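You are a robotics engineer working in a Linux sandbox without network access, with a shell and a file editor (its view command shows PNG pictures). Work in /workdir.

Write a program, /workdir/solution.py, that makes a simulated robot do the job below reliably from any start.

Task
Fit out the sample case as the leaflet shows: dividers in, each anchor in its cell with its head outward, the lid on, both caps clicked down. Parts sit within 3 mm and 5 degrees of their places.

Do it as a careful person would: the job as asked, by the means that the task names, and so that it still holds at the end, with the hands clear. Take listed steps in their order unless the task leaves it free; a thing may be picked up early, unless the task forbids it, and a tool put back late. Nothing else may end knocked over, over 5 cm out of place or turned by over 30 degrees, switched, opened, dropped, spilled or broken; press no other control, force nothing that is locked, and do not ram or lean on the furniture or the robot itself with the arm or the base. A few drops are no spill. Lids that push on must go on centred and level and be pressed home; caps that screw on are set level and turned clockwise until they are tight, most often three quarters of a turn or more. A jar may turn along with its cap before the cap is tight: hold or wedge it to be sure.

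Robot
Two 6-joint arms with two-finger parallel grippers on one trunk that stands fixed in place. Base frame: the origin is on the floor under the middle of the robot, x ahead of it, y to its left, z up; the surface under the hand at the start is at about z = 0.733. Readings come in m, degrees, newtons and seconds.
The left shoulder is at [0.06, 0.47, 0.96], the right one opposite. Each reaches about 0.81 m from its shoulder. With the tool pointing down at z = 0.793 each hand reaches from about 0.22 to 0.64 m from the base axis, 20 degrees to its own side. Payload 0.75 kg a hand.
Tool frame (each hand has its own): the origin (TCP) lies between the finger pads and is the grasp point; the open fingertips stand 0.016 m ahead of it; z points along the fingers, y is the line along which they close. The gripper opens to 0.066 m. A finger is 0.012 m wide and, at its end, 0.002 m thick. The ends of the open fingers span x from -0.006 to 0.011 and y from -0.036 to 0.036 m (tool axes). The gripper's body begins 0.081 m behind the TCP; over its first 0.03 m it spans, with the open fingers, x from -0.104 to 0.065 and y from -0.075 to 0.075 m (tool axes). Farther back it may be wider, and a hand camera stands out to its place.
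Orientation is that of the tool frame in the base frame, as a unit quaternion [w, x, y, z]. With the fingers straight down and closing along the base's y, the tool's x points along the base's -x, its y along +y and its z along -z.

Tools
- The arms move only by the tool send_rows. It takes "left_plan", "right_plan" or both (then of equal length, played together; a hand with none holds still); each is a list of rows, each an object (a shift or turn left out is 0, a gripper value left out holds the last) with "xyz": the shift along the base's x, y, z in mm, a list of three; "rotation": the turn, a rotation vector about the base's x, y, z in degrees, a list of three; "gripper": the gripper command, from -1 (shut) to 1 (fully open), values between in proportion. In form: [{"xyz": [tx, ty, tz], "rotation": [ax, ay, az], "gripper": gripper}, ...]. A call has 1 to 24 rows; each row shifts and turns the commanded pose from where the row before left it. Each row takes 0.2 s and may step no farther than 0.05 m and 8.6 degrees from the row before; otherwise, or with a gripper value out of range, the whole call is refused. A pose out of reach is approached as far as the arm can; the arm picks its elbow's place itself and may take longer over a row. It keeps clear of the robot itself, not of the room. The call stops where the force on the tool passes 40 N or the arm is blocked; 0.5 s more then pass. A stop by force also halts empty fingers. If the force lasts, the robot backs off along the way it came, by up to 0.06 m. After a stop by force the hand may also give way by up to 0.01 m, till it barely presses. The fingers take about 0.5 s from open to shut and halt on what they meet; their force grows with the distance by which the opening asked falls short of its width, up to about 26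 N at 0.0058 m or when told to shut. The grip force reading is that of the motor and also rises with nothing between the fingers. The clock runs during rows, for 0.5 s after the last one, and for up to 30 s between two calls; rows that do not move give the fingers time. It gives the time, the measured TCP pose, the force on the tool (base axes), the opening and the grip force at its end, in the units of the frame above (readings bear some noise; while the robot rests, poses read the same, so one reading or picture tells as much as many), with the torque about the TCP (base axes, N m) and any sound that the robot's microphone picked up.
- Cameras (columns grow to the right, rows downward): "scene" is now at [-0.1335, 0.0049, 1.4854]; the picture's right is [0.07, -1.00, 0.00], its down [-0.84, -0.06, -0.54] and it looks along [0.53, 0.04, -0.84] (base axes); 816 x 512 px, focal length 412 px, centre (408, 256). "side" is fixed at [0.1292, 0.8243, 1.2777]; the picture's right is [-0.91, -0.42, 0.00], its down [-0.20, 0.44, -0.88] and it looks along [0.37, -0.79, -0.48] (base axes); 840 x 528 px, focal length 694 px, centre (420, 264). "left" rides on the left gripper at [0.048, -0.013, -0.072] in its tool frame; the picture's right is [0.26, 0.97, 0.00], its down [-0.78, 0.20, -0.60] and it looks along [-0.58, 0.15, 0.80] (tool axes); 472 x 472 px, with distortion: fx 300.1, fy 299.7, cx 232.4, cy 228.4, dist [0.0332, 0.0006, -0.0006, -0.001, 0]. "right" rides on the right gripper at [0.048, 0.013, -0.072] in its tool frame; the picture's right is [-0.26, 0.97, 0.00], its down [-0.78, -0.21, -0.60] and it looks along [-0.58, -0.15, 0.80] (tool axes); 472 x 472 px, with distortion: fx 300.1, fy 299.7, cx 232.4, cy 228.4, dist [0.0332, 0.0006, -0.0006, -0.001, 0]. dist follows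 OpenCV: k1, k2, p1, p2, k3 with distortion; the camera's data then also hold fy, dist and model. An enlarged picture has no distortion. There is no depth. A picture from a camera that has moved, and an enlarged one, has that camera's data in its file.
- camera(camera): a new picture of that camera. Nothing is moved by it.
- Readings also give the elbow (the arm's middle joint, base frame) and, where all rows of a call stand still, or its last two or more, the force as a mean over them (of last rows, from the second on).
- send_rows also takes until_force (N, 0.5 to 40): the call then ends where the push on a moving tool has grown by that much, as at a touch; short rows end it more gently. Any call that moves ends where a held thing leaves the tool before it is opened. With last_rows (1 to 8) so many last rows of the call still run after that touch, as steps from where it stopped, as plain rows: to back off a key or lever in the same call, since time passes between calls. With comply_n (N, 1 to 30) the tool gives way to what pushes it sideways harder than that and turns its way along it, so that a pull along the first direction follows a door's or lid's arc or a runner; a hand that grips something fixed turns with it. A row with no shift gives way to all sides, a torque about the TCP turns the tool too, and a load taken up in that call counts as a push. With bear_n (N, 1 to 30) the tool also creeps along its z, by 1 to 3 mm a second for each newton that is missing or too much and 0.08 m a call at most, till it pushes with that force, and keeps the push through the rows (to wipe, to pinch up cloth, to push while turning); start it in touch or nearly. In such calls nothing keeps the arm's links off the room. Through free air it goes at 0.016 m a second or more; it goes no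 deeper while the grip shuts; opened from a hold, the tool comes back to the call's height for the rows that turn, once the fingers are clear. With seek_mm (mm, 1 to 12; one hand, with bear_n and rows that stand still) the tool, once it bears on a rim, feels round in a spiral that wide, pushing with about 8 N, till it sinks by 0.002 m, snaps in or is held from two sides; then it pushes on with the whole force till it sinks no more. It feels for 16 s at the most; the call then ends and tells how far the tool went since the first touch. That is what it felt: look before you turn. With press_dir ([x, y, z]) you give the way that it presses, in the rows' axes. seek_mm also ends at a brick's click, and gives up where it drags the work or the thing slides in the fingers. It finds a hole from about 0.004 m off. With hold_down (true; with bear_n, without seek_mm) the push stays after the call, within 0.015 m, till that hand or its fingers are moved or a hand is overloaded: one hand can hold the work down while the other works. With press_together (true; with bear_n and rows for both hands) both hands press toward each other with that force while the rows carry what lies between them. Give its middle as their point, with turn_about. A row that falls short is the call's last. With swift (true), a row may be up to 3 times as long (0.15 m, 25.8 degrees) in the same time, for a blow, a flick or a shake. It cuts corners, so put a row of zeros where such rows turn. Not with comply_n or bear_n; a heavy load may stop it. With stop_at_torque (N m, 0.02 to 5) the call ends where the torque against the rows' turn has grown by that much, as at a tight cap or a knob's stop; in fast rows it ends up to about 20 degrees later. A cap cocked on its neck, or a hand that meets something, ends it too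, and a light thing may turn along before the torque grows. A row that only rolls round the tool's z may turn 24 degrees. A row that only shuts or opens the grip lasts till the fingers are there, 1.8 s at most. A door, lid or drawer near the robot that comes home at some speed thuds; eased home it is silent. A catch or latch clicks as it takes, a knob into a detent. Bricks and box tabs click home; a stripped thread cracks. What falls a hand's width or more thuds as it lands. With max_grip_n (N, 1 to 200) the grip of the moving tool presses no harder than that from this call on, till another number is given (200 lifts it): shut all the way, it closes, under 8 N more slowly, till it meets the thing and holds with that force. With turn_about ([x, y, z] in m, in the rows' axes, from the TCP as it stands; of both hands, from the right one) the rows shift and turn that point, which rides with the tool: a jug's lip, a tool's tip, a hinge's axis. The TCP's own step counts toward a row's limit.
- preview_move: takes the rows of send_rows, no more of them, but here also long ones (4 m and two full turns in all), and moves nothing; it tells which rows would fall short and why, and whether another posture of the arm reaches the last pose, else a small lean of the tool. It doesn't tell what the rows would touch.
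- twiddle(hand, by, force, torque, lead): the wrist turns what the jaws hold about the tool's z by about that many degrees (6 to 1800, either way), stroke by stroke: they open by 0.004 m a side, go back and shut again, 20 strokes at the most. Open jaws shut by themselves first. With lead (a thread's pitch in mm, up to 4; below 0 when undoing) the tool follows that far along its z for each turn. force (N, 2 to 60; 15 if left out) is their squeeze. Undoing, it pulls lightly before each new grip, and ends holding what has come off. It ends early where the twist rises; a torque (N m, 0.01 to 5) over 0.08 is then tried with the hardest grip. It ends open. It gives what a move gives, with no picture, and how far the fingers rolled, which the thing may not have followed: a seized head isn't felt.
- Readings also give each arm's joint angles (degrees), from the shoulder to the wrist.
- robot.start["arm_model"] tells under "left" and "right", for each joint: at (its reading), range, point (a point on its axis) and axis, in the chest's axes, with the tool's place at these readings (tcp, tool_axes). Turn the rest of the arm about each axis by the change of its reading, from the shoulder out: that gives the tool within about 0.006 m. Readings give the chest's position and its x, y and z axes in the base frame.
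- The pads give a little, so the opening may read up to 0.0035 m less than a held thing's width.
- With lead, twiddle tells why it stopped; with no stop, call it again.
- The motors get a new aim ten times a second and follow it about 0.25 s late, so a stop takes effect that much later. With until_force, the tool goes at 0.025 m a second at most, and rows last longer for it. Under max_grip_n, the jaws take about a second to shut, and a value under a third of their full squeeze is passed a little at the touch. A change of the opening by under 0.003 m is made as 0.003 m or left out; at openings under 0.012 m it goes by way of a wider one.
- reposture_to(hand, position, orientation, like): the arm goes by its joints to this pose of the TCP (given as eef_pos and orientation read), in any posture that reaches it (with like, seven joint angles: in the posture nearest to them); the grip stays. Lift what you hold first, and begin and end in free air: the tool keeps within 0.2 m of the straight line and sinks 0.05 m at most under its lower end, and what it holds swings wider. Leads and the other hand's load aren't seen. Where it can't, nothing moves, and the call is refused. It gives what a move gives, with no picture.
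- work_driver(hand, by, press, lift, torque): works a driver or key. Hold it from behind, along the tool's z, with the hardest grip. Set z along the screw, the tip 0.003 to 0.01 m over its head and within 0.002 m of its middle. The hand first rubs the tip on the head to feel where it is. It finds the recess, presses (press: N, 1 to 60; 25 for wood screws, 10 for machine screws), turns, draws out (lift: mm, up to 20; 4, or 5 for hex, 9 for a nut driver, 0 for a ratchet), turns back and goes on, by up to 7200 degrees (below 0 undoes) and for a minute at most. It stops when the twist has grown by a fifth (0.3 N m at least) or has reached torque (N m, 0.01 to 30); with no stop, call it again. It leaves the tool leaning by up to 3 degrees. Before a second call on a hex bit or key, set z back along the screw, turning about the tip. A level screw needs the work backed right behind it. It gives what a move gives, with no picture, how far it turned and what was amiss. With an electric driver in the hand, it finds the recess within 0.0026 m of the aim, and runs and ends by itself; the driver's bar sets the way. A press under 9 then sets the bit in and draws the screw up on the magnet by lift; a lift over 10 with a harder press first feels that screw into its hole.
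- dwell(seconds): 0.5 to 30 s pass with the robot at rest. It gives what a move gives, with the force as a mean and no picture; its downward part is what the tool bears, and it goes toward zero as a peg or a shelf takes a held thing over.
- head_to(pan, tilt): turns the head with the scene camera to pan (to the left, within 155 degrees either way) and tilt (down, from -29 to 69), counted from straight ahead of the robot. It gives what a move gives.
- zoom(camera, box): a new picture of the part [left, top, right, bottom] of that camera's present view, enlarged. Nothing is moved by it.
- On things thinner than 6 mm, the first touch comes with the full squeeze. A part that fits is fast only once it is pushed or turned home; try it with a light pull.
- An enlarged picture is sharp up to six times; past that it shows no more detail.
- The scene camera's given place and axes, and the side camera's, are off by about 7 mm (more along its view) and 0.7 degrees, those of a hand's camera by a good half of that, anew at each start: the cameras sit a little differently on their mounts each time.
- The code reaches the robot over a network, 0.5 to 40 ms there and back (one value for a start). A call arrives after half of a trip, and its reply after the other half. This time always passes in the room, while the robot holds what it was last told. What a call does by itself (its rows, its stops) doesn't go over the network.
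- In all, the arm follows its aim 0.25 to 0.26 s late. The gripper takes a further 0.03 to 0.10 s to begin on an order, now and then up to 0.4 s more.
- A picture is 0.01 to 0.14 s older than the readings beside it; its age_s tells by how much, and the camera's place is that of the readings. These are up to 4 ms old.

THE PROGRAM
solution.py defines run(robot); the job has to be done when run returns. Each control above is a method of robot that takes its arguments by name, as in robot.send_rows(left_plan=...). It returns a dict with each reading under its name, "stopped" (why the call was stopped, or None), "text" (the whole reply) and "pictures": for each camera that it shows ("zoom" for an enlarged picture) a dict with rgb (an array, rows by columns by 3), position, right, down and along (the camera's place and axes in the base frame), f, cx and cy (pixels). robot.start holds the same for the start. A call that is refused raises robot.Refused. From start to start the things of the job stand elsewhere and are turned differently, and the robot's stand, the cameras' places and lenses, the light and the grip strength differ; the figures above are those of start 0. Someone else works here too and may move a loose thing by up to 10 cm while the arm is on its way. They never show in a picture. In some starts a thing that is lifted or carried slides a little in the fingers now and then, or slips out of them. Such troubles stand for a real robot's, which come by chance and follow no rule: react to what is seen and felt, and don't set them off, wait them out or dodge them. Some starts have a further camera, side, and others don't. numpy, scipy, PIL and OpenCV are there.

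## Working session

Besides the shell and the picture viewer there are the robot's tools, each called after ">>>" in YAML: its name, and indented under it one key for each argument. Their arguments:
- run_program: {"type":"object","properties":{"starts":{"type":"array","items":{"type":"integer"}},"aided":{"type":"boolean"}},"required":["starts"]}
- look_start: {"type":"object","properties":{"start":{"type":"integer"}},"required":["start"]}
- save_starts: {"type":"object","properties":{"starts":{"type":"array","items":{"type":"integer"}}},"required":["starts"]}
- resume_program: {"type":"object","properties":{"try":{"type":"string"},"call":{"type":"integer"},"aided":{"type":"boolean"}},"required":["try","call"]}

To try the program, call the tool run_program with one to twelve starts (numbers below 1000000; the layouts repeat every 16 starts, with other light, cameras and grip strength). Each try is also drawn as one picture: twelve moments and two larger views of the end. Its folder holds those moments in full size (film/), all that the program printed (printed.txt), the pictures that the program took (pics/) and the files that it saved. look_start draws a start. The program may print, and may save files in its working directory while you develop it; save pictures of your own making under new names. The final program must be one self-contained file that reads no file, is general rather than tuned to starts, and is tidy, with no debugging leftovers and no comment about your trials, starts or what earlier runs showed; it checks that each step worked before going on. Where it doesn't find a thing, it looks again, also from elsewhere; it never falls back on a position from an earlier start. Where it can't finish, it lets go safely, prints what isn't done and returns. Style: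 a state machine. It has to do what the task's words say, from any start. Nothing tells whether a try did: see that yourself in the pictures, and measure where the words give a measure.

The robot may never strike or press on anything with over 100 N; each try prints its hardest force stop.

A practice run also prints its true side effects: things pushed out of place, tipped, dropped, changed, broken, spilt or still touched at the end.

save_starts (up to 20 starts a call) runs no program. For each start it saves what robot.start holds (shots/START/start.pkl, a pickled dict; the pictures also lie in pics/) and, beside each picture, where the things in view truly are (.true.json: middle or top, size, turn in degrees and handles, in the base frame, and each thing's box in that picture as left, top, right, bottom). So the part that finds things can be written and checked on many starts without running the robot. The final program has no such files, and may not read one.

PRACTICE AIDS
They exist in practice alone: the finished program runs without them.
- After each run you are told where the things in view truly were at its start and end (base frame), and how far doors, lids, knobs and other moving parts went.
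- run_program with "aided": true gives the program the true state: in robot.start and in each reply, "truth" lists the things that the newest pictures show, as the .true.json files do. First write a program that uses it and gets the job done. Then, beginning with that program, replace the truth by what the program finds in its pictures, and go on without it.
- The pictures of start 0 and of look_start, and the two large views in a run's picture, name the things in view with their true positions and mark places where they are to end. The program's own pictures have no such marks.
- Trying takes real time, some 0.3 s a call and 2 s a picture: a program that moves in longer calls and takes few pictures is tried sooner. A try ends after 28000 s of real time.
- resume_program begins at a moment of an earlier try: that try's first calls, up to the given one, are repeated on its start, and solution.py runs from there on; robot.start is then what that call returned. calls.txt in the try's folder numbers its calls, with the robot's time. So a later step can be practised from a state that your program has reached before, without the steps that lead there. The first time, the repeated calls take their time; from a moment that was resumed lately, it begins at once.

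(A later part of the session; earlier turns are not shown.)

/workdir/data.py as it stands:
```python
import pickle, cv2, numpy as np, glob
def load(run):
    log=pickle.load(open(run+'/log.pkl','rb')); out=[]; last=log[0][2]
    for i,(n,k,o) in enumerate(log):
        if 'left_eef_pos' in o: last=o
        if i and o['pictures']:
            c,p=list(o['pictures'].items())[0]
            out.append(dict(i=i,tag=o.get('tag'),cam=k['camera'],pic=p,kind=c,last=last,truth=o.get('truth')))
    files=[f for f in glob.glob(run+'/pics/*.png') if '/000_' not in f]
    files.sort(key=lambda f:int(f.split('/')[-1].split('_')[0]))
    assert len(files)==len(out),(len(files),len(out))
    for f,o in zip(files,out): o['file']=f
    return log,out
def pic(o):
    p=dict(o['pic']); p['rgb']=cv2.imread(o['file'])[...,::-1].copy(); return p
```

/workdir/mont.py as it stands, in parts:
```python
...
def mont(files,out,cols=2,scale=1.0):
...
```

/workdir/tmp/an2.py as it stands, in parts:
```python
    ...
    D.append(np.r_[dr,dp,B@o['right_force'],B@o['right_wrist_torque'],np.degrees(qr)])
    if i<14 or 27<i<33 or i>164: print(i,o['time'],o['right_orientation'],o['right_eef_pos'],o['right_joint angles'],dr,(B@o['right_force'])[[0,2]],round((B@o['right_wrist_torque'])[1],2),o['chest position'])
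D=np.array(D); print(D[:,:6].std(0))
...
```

View /workdir/tmp/a.png

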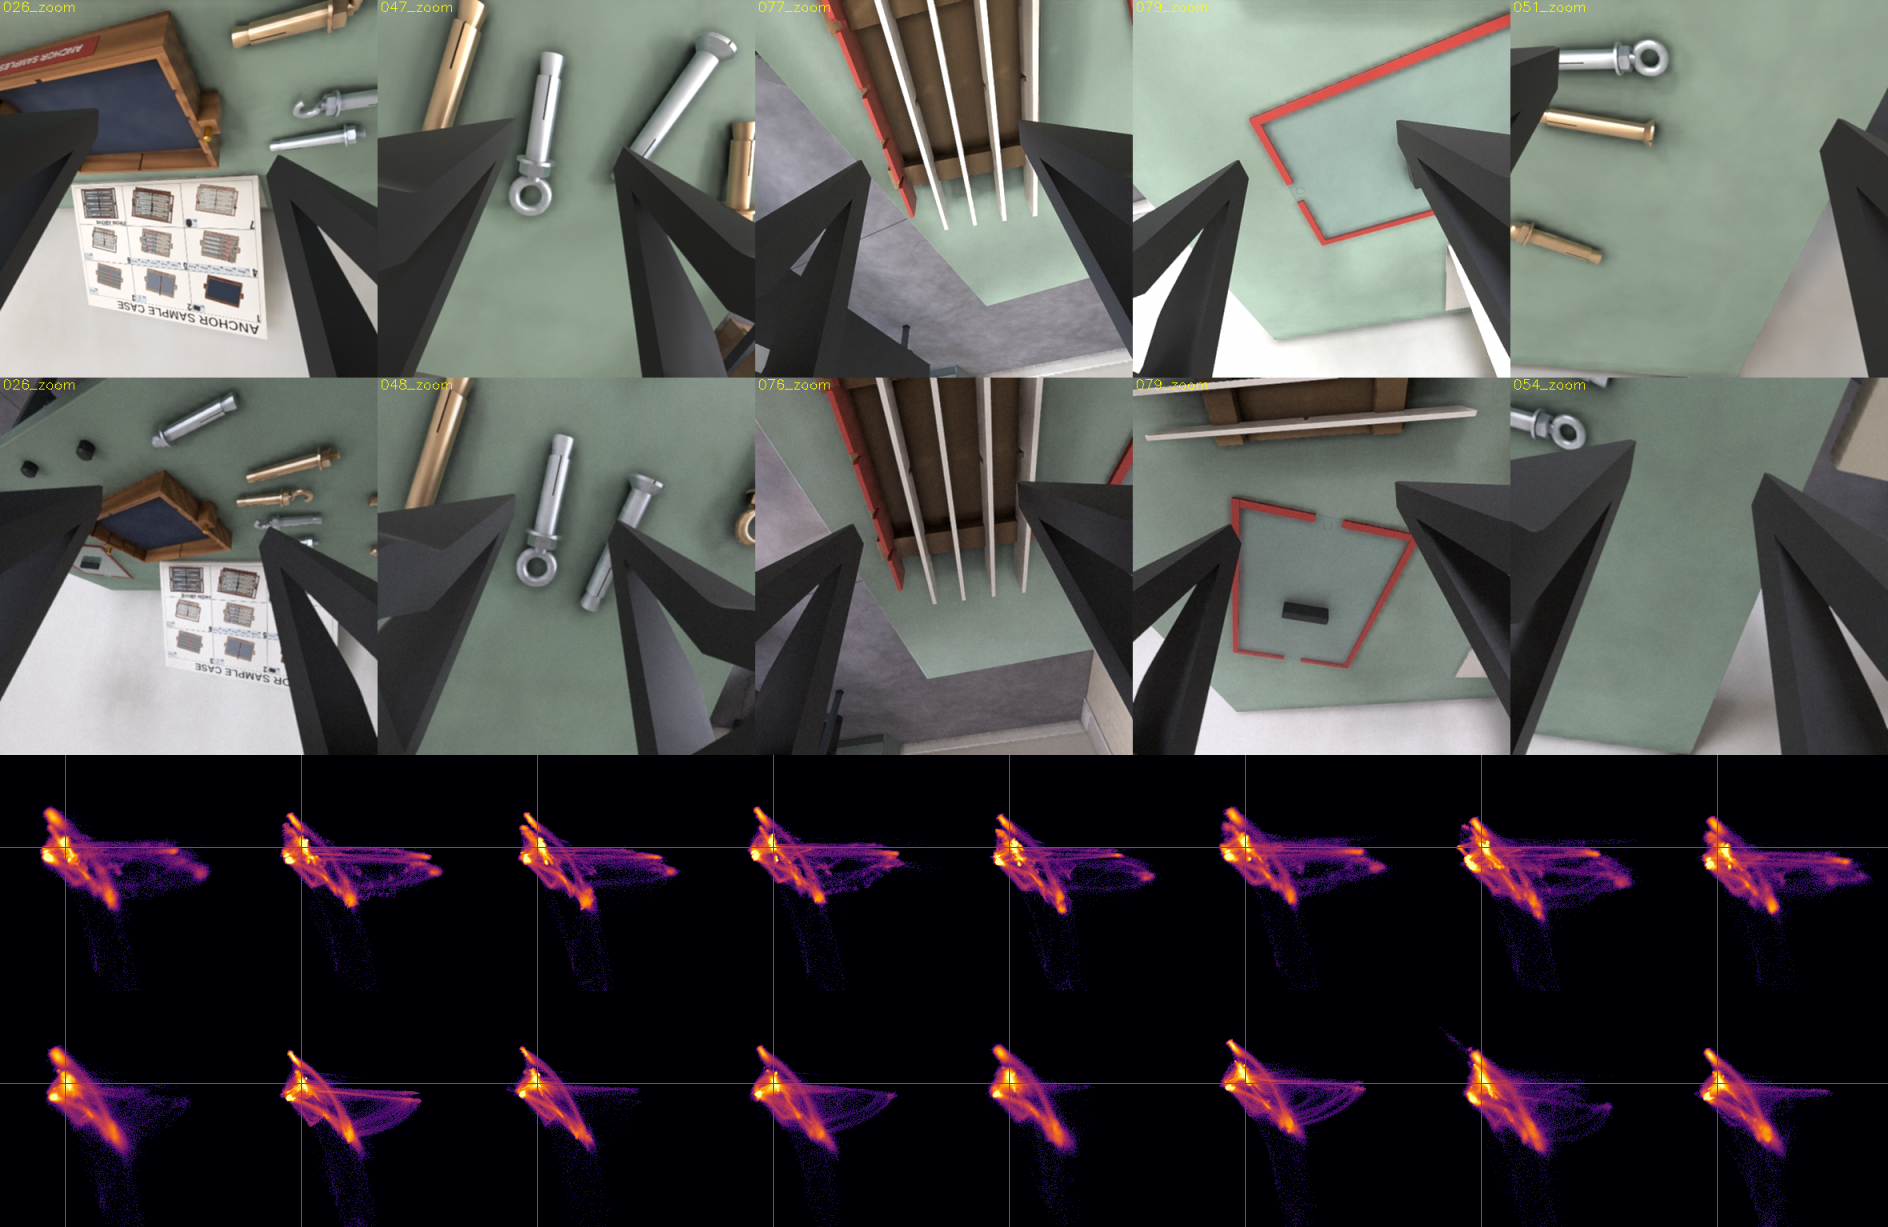

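```bash
cd /workdir; cat >> data.py <<'EOF'
def proj(p,X):
    d=np.asarray(X)-p['position']*1000; z=d@p['along']
    return np.stack([p['cx']+p['f']*(d@p['right'])/z-.5,p['cy']+p['f']*(d@p['down'])/z-.5],-1)
def rect(p,O,a,b,xr,yr,s=8,grid=5,pj=None):
    xs=np.arange(xr[0]*s,xr[1]*s)/s; ys=np.arange(yr[1]*s,yr[0]*s,-1)/s
    X=O+xs[None,:,None]*a+ys[:,None,None]*b
    uv=(pj(X) if pj else proj(p,X)).astype(np.float32)
    im=cv2.remap(p['rgb'],uv[...,0],uv[...,1],cv2.INTER_CUBIC)[...,::-1].copy()
    im=np.uint8(np.clip(im*(120/np.median(im)),0,255)); ov=im.copy()
    for x in range(-300,300,grid):
        if xr[0]<=x<xr[1]:
            c=int((x-xr[0])*s); cv2.line(ov,(c,0),(c,im.shape[0]),(255,255,0),1)
            if x%(2*grid)==0: cv2.putText(im,str(x),(c+1,10),0,0.35,(0,0,255)); cv2.putText(ov,str(x),(c+1,10),0,0.35,(0,0,255))
    for y in range(-300,300,grid):
        if yr[0]<y<=yr[1]:
            c=int((yr[1]-y)*s); cv2.line(ov,(0,c),(im.shape[1],c),(255,255,0),1)
            if y%(2*grid)==0: cv2.putText(im,str(y),(0,c-1),0,0.35,(0,0,255)); cv2.putText(ov,str(y),(0,c-1),0,0.35,(0,0,255))
    return cv2.addWeighted(im,0.75,ov,0.25,0)
EOF
python3 -c "
from data import *; from mont import mont
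ims=[]
log,P=load('runs/007_start1')
for o in P:
    if o['tag'].endswith('anchor') and o['tag'][0]!='h':
        t=[t for t in P[0]['truth'] if t['name']==o['tag']][0]; p=pic(o)
        O=np.array(t['centre'])*1000; y=np.radians(t['yaw']); e=np.radians(90-t['tilt'])
        a=np.array([np.cos(y)*np.cos(e),np.sin(y)*np.cos(e),np.sin(e)]); b=np.cross(p['position']*1000-O,a); b/=np.linalg.norm(b)
        r=rect(p,O,a,b,(-75,75),(-30,30),4,1000).astype(np.float32)+8; r=cv2.GaussianBlur(r,(0,0),1.5)
        g=np.log(r[...,1])-.5*np.log(r[...,0])*.6-.7*np.log(r[...,2]); m=np.uint8(g<np.median(g)-0.09)
        n,l,st,c=cv2.connectedComponentsWithStats(m); k=1+np.argmax(st[1:,4]); x,yy,w,h=st[k,:4]
        O=O+a*((x+w/2)/4-75)+b*(30-c[k,1]/4)
        im=rect(p,O,a,b,(-55,55),(-17,17),8); v=p['position']*1000-O
        cv2.putText(im,'%s %.0f'%(o['tag'],np.degrees(np.arcsin(v@a/np.linalg.norm(v)))),(30,30),0,0.5,(255,255,255)); ims.append(im)
mont([ims[i//2+5*(i%2)] for i in range(10)],'tmp/a.png',2,1)
"
```

```text
(no output)
```

View /workdir/tmp/a.png

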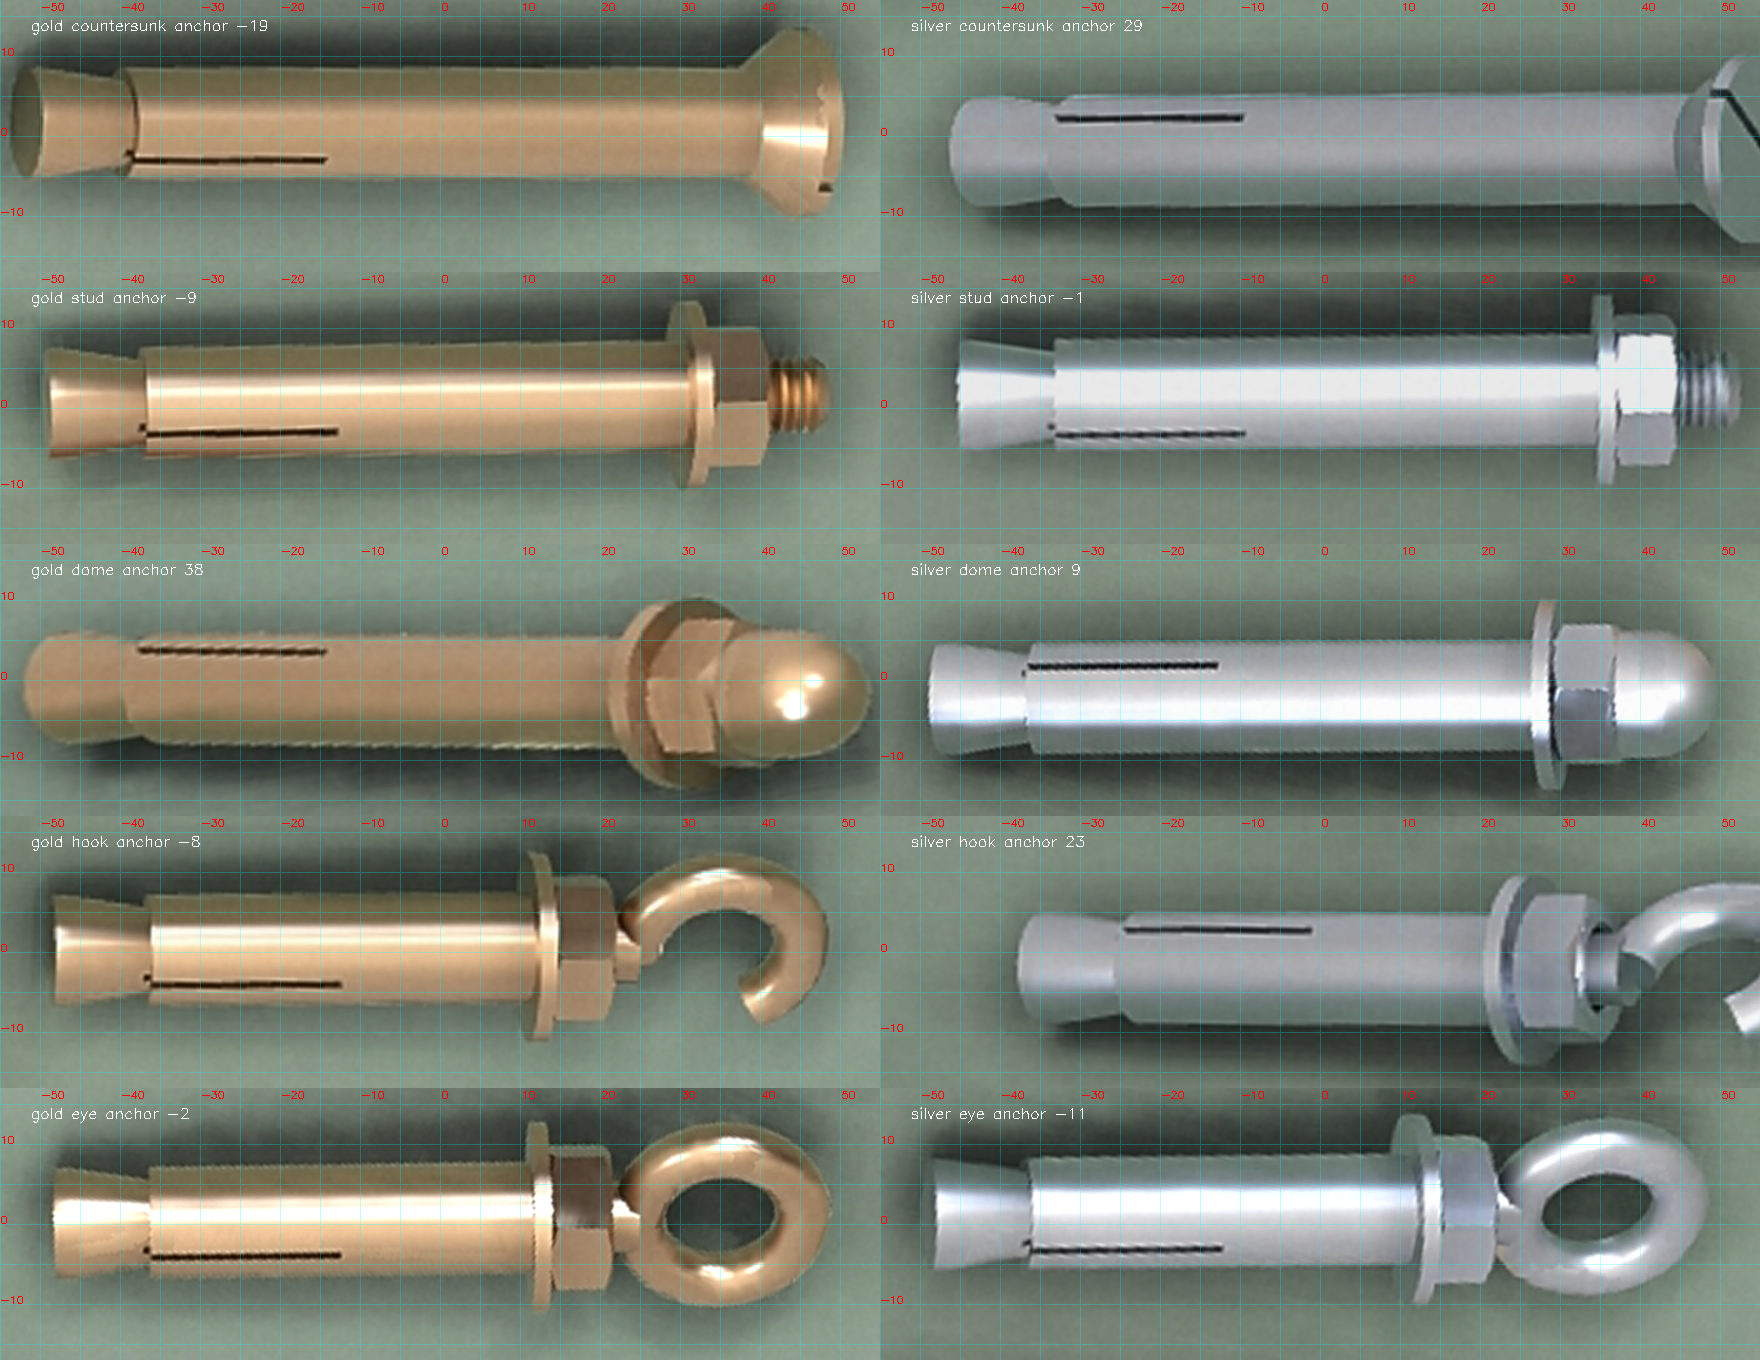

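```bash
cd /workdir; python3 -c "
from data import *; from mont import mont; import json
def L(f):
    p={k:np.array(v) if isinstance(v,list) else v for k,v in json.load(open(f+'.json')).items()}; p['rgb']=cv2.imread(f+'.png')[...,::-1].copy(); return p
def back(p,u,v,z):
    d=p['along']+p['right']*(u-p['cx'])/p['f']+p['down']*(v-p['cy'])/p['f']; C=p['position']*1000
    return C+d*(z-C[2])/d[2]
np.set_printoptions(precision=1,suppress=True)
Z=np.array([0,0,1.])
p=L('runs/002_start0/pics/011_zoom')
for z in (769,760):
    c=[back(p,u,v,z) for u,v in ((144,63),(704,79),(749,453),(111,432))]; print([round(np.linalg.norm(c[i]-c[i-1]),1) for i in range(4)])
z0=733-6
p=L('runs/002_start0/pics/012_zoom')
A=back(p,995-816,294,z0+38);B=back(p,1506-816,432,z0+38); a=(B-A)/np.linalg.norm(B-A); print(np.linalg.norm(B-A))
i1=rect(p,(A+B)/2-29*Z,a,Z,(-115,115),(-45,75),7)
p=L('runs/002_start0/pics/016_zoom'); O=back(p,1379-816,1305-1024,z0); v=p['position']*1000-O; b=np.cross(v,[0,-1,0]); b/=np.linalg.norm(b); print('elev',np.degrees(np.arcsin(v[2]/np.linalg.norm(v))))
i2=rect(p,O,np.array([0,-1.,0]),b,(-16,16),(-12,22),12)
p=L('runs/002_start0/pics/011_zoom'); O=back(p,747,256,z0+36); v=p['position']*1000-O; b=np.cross(v,[0,-1,0]); b/=np.linalg.norm(b); print('elev',np.degrees(np.arcsin(v[2]/np.linalg.norm(v))))
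i3=rect(p,O,np.array([0,-1.,0]),b,(-16,16),(-14,20),12)
O=back(p,424,83,z0+36); i4=rect(p,O,np.array([0,-1.,0]),Z,(-12,12),(-24,10),12)
p=L('runs/002_start0/pics/013_zoom'); A=back(p,299,867-512,z0+6);B=back(p,758,932-512,z0+6); a=(B-A)/np.linalg.norm(B-A); print(np.linalg.norm(B-A))
i5=rect(p,(A+B)/2,a,np.cross(Z,a),(-22,22),(-12,22),12)
H=[back(p,u,v-512,z0+24) for u,v in ((448,642),(581,657),(581,667),(447,652))]; print([np.array([(h-(A+B)/2)@a,(h-(A+B)/2)@np.cross(Z,a)]) for h in H+[back(p,438,686-512,z0+4),back(p,570,702-512,z0+4),back(p,676,529-512,z0+6)]])
r=np.hstack([i2,i3,i4,i5]); w=min(r.shape[1],i1.shape[1]); cv2.imwrite('tmp/a.png',np.vstack([i1[:,:w],r[:,:w]]))
"
```

```text
[np.float64(191.7), np.float64(235.9), np.float64(191.8), np.float64(236.0)]
[np.float64(194.1), np.float64(238.8), np.float64(194.2), np.float64(238.9)]
183.50649624332846
elev 59.209558545512586
elev 48.68018836481042
195.79608720685988
[array([-29.8, 141.4]), array([ 31.5, 142.9]), array([ 30.8, 135.9]), array([-30.7, 134.3]), array([-29. , 131.8]), array([ 32.3, 132.7]), array([ 97.1, 270. ])]
```

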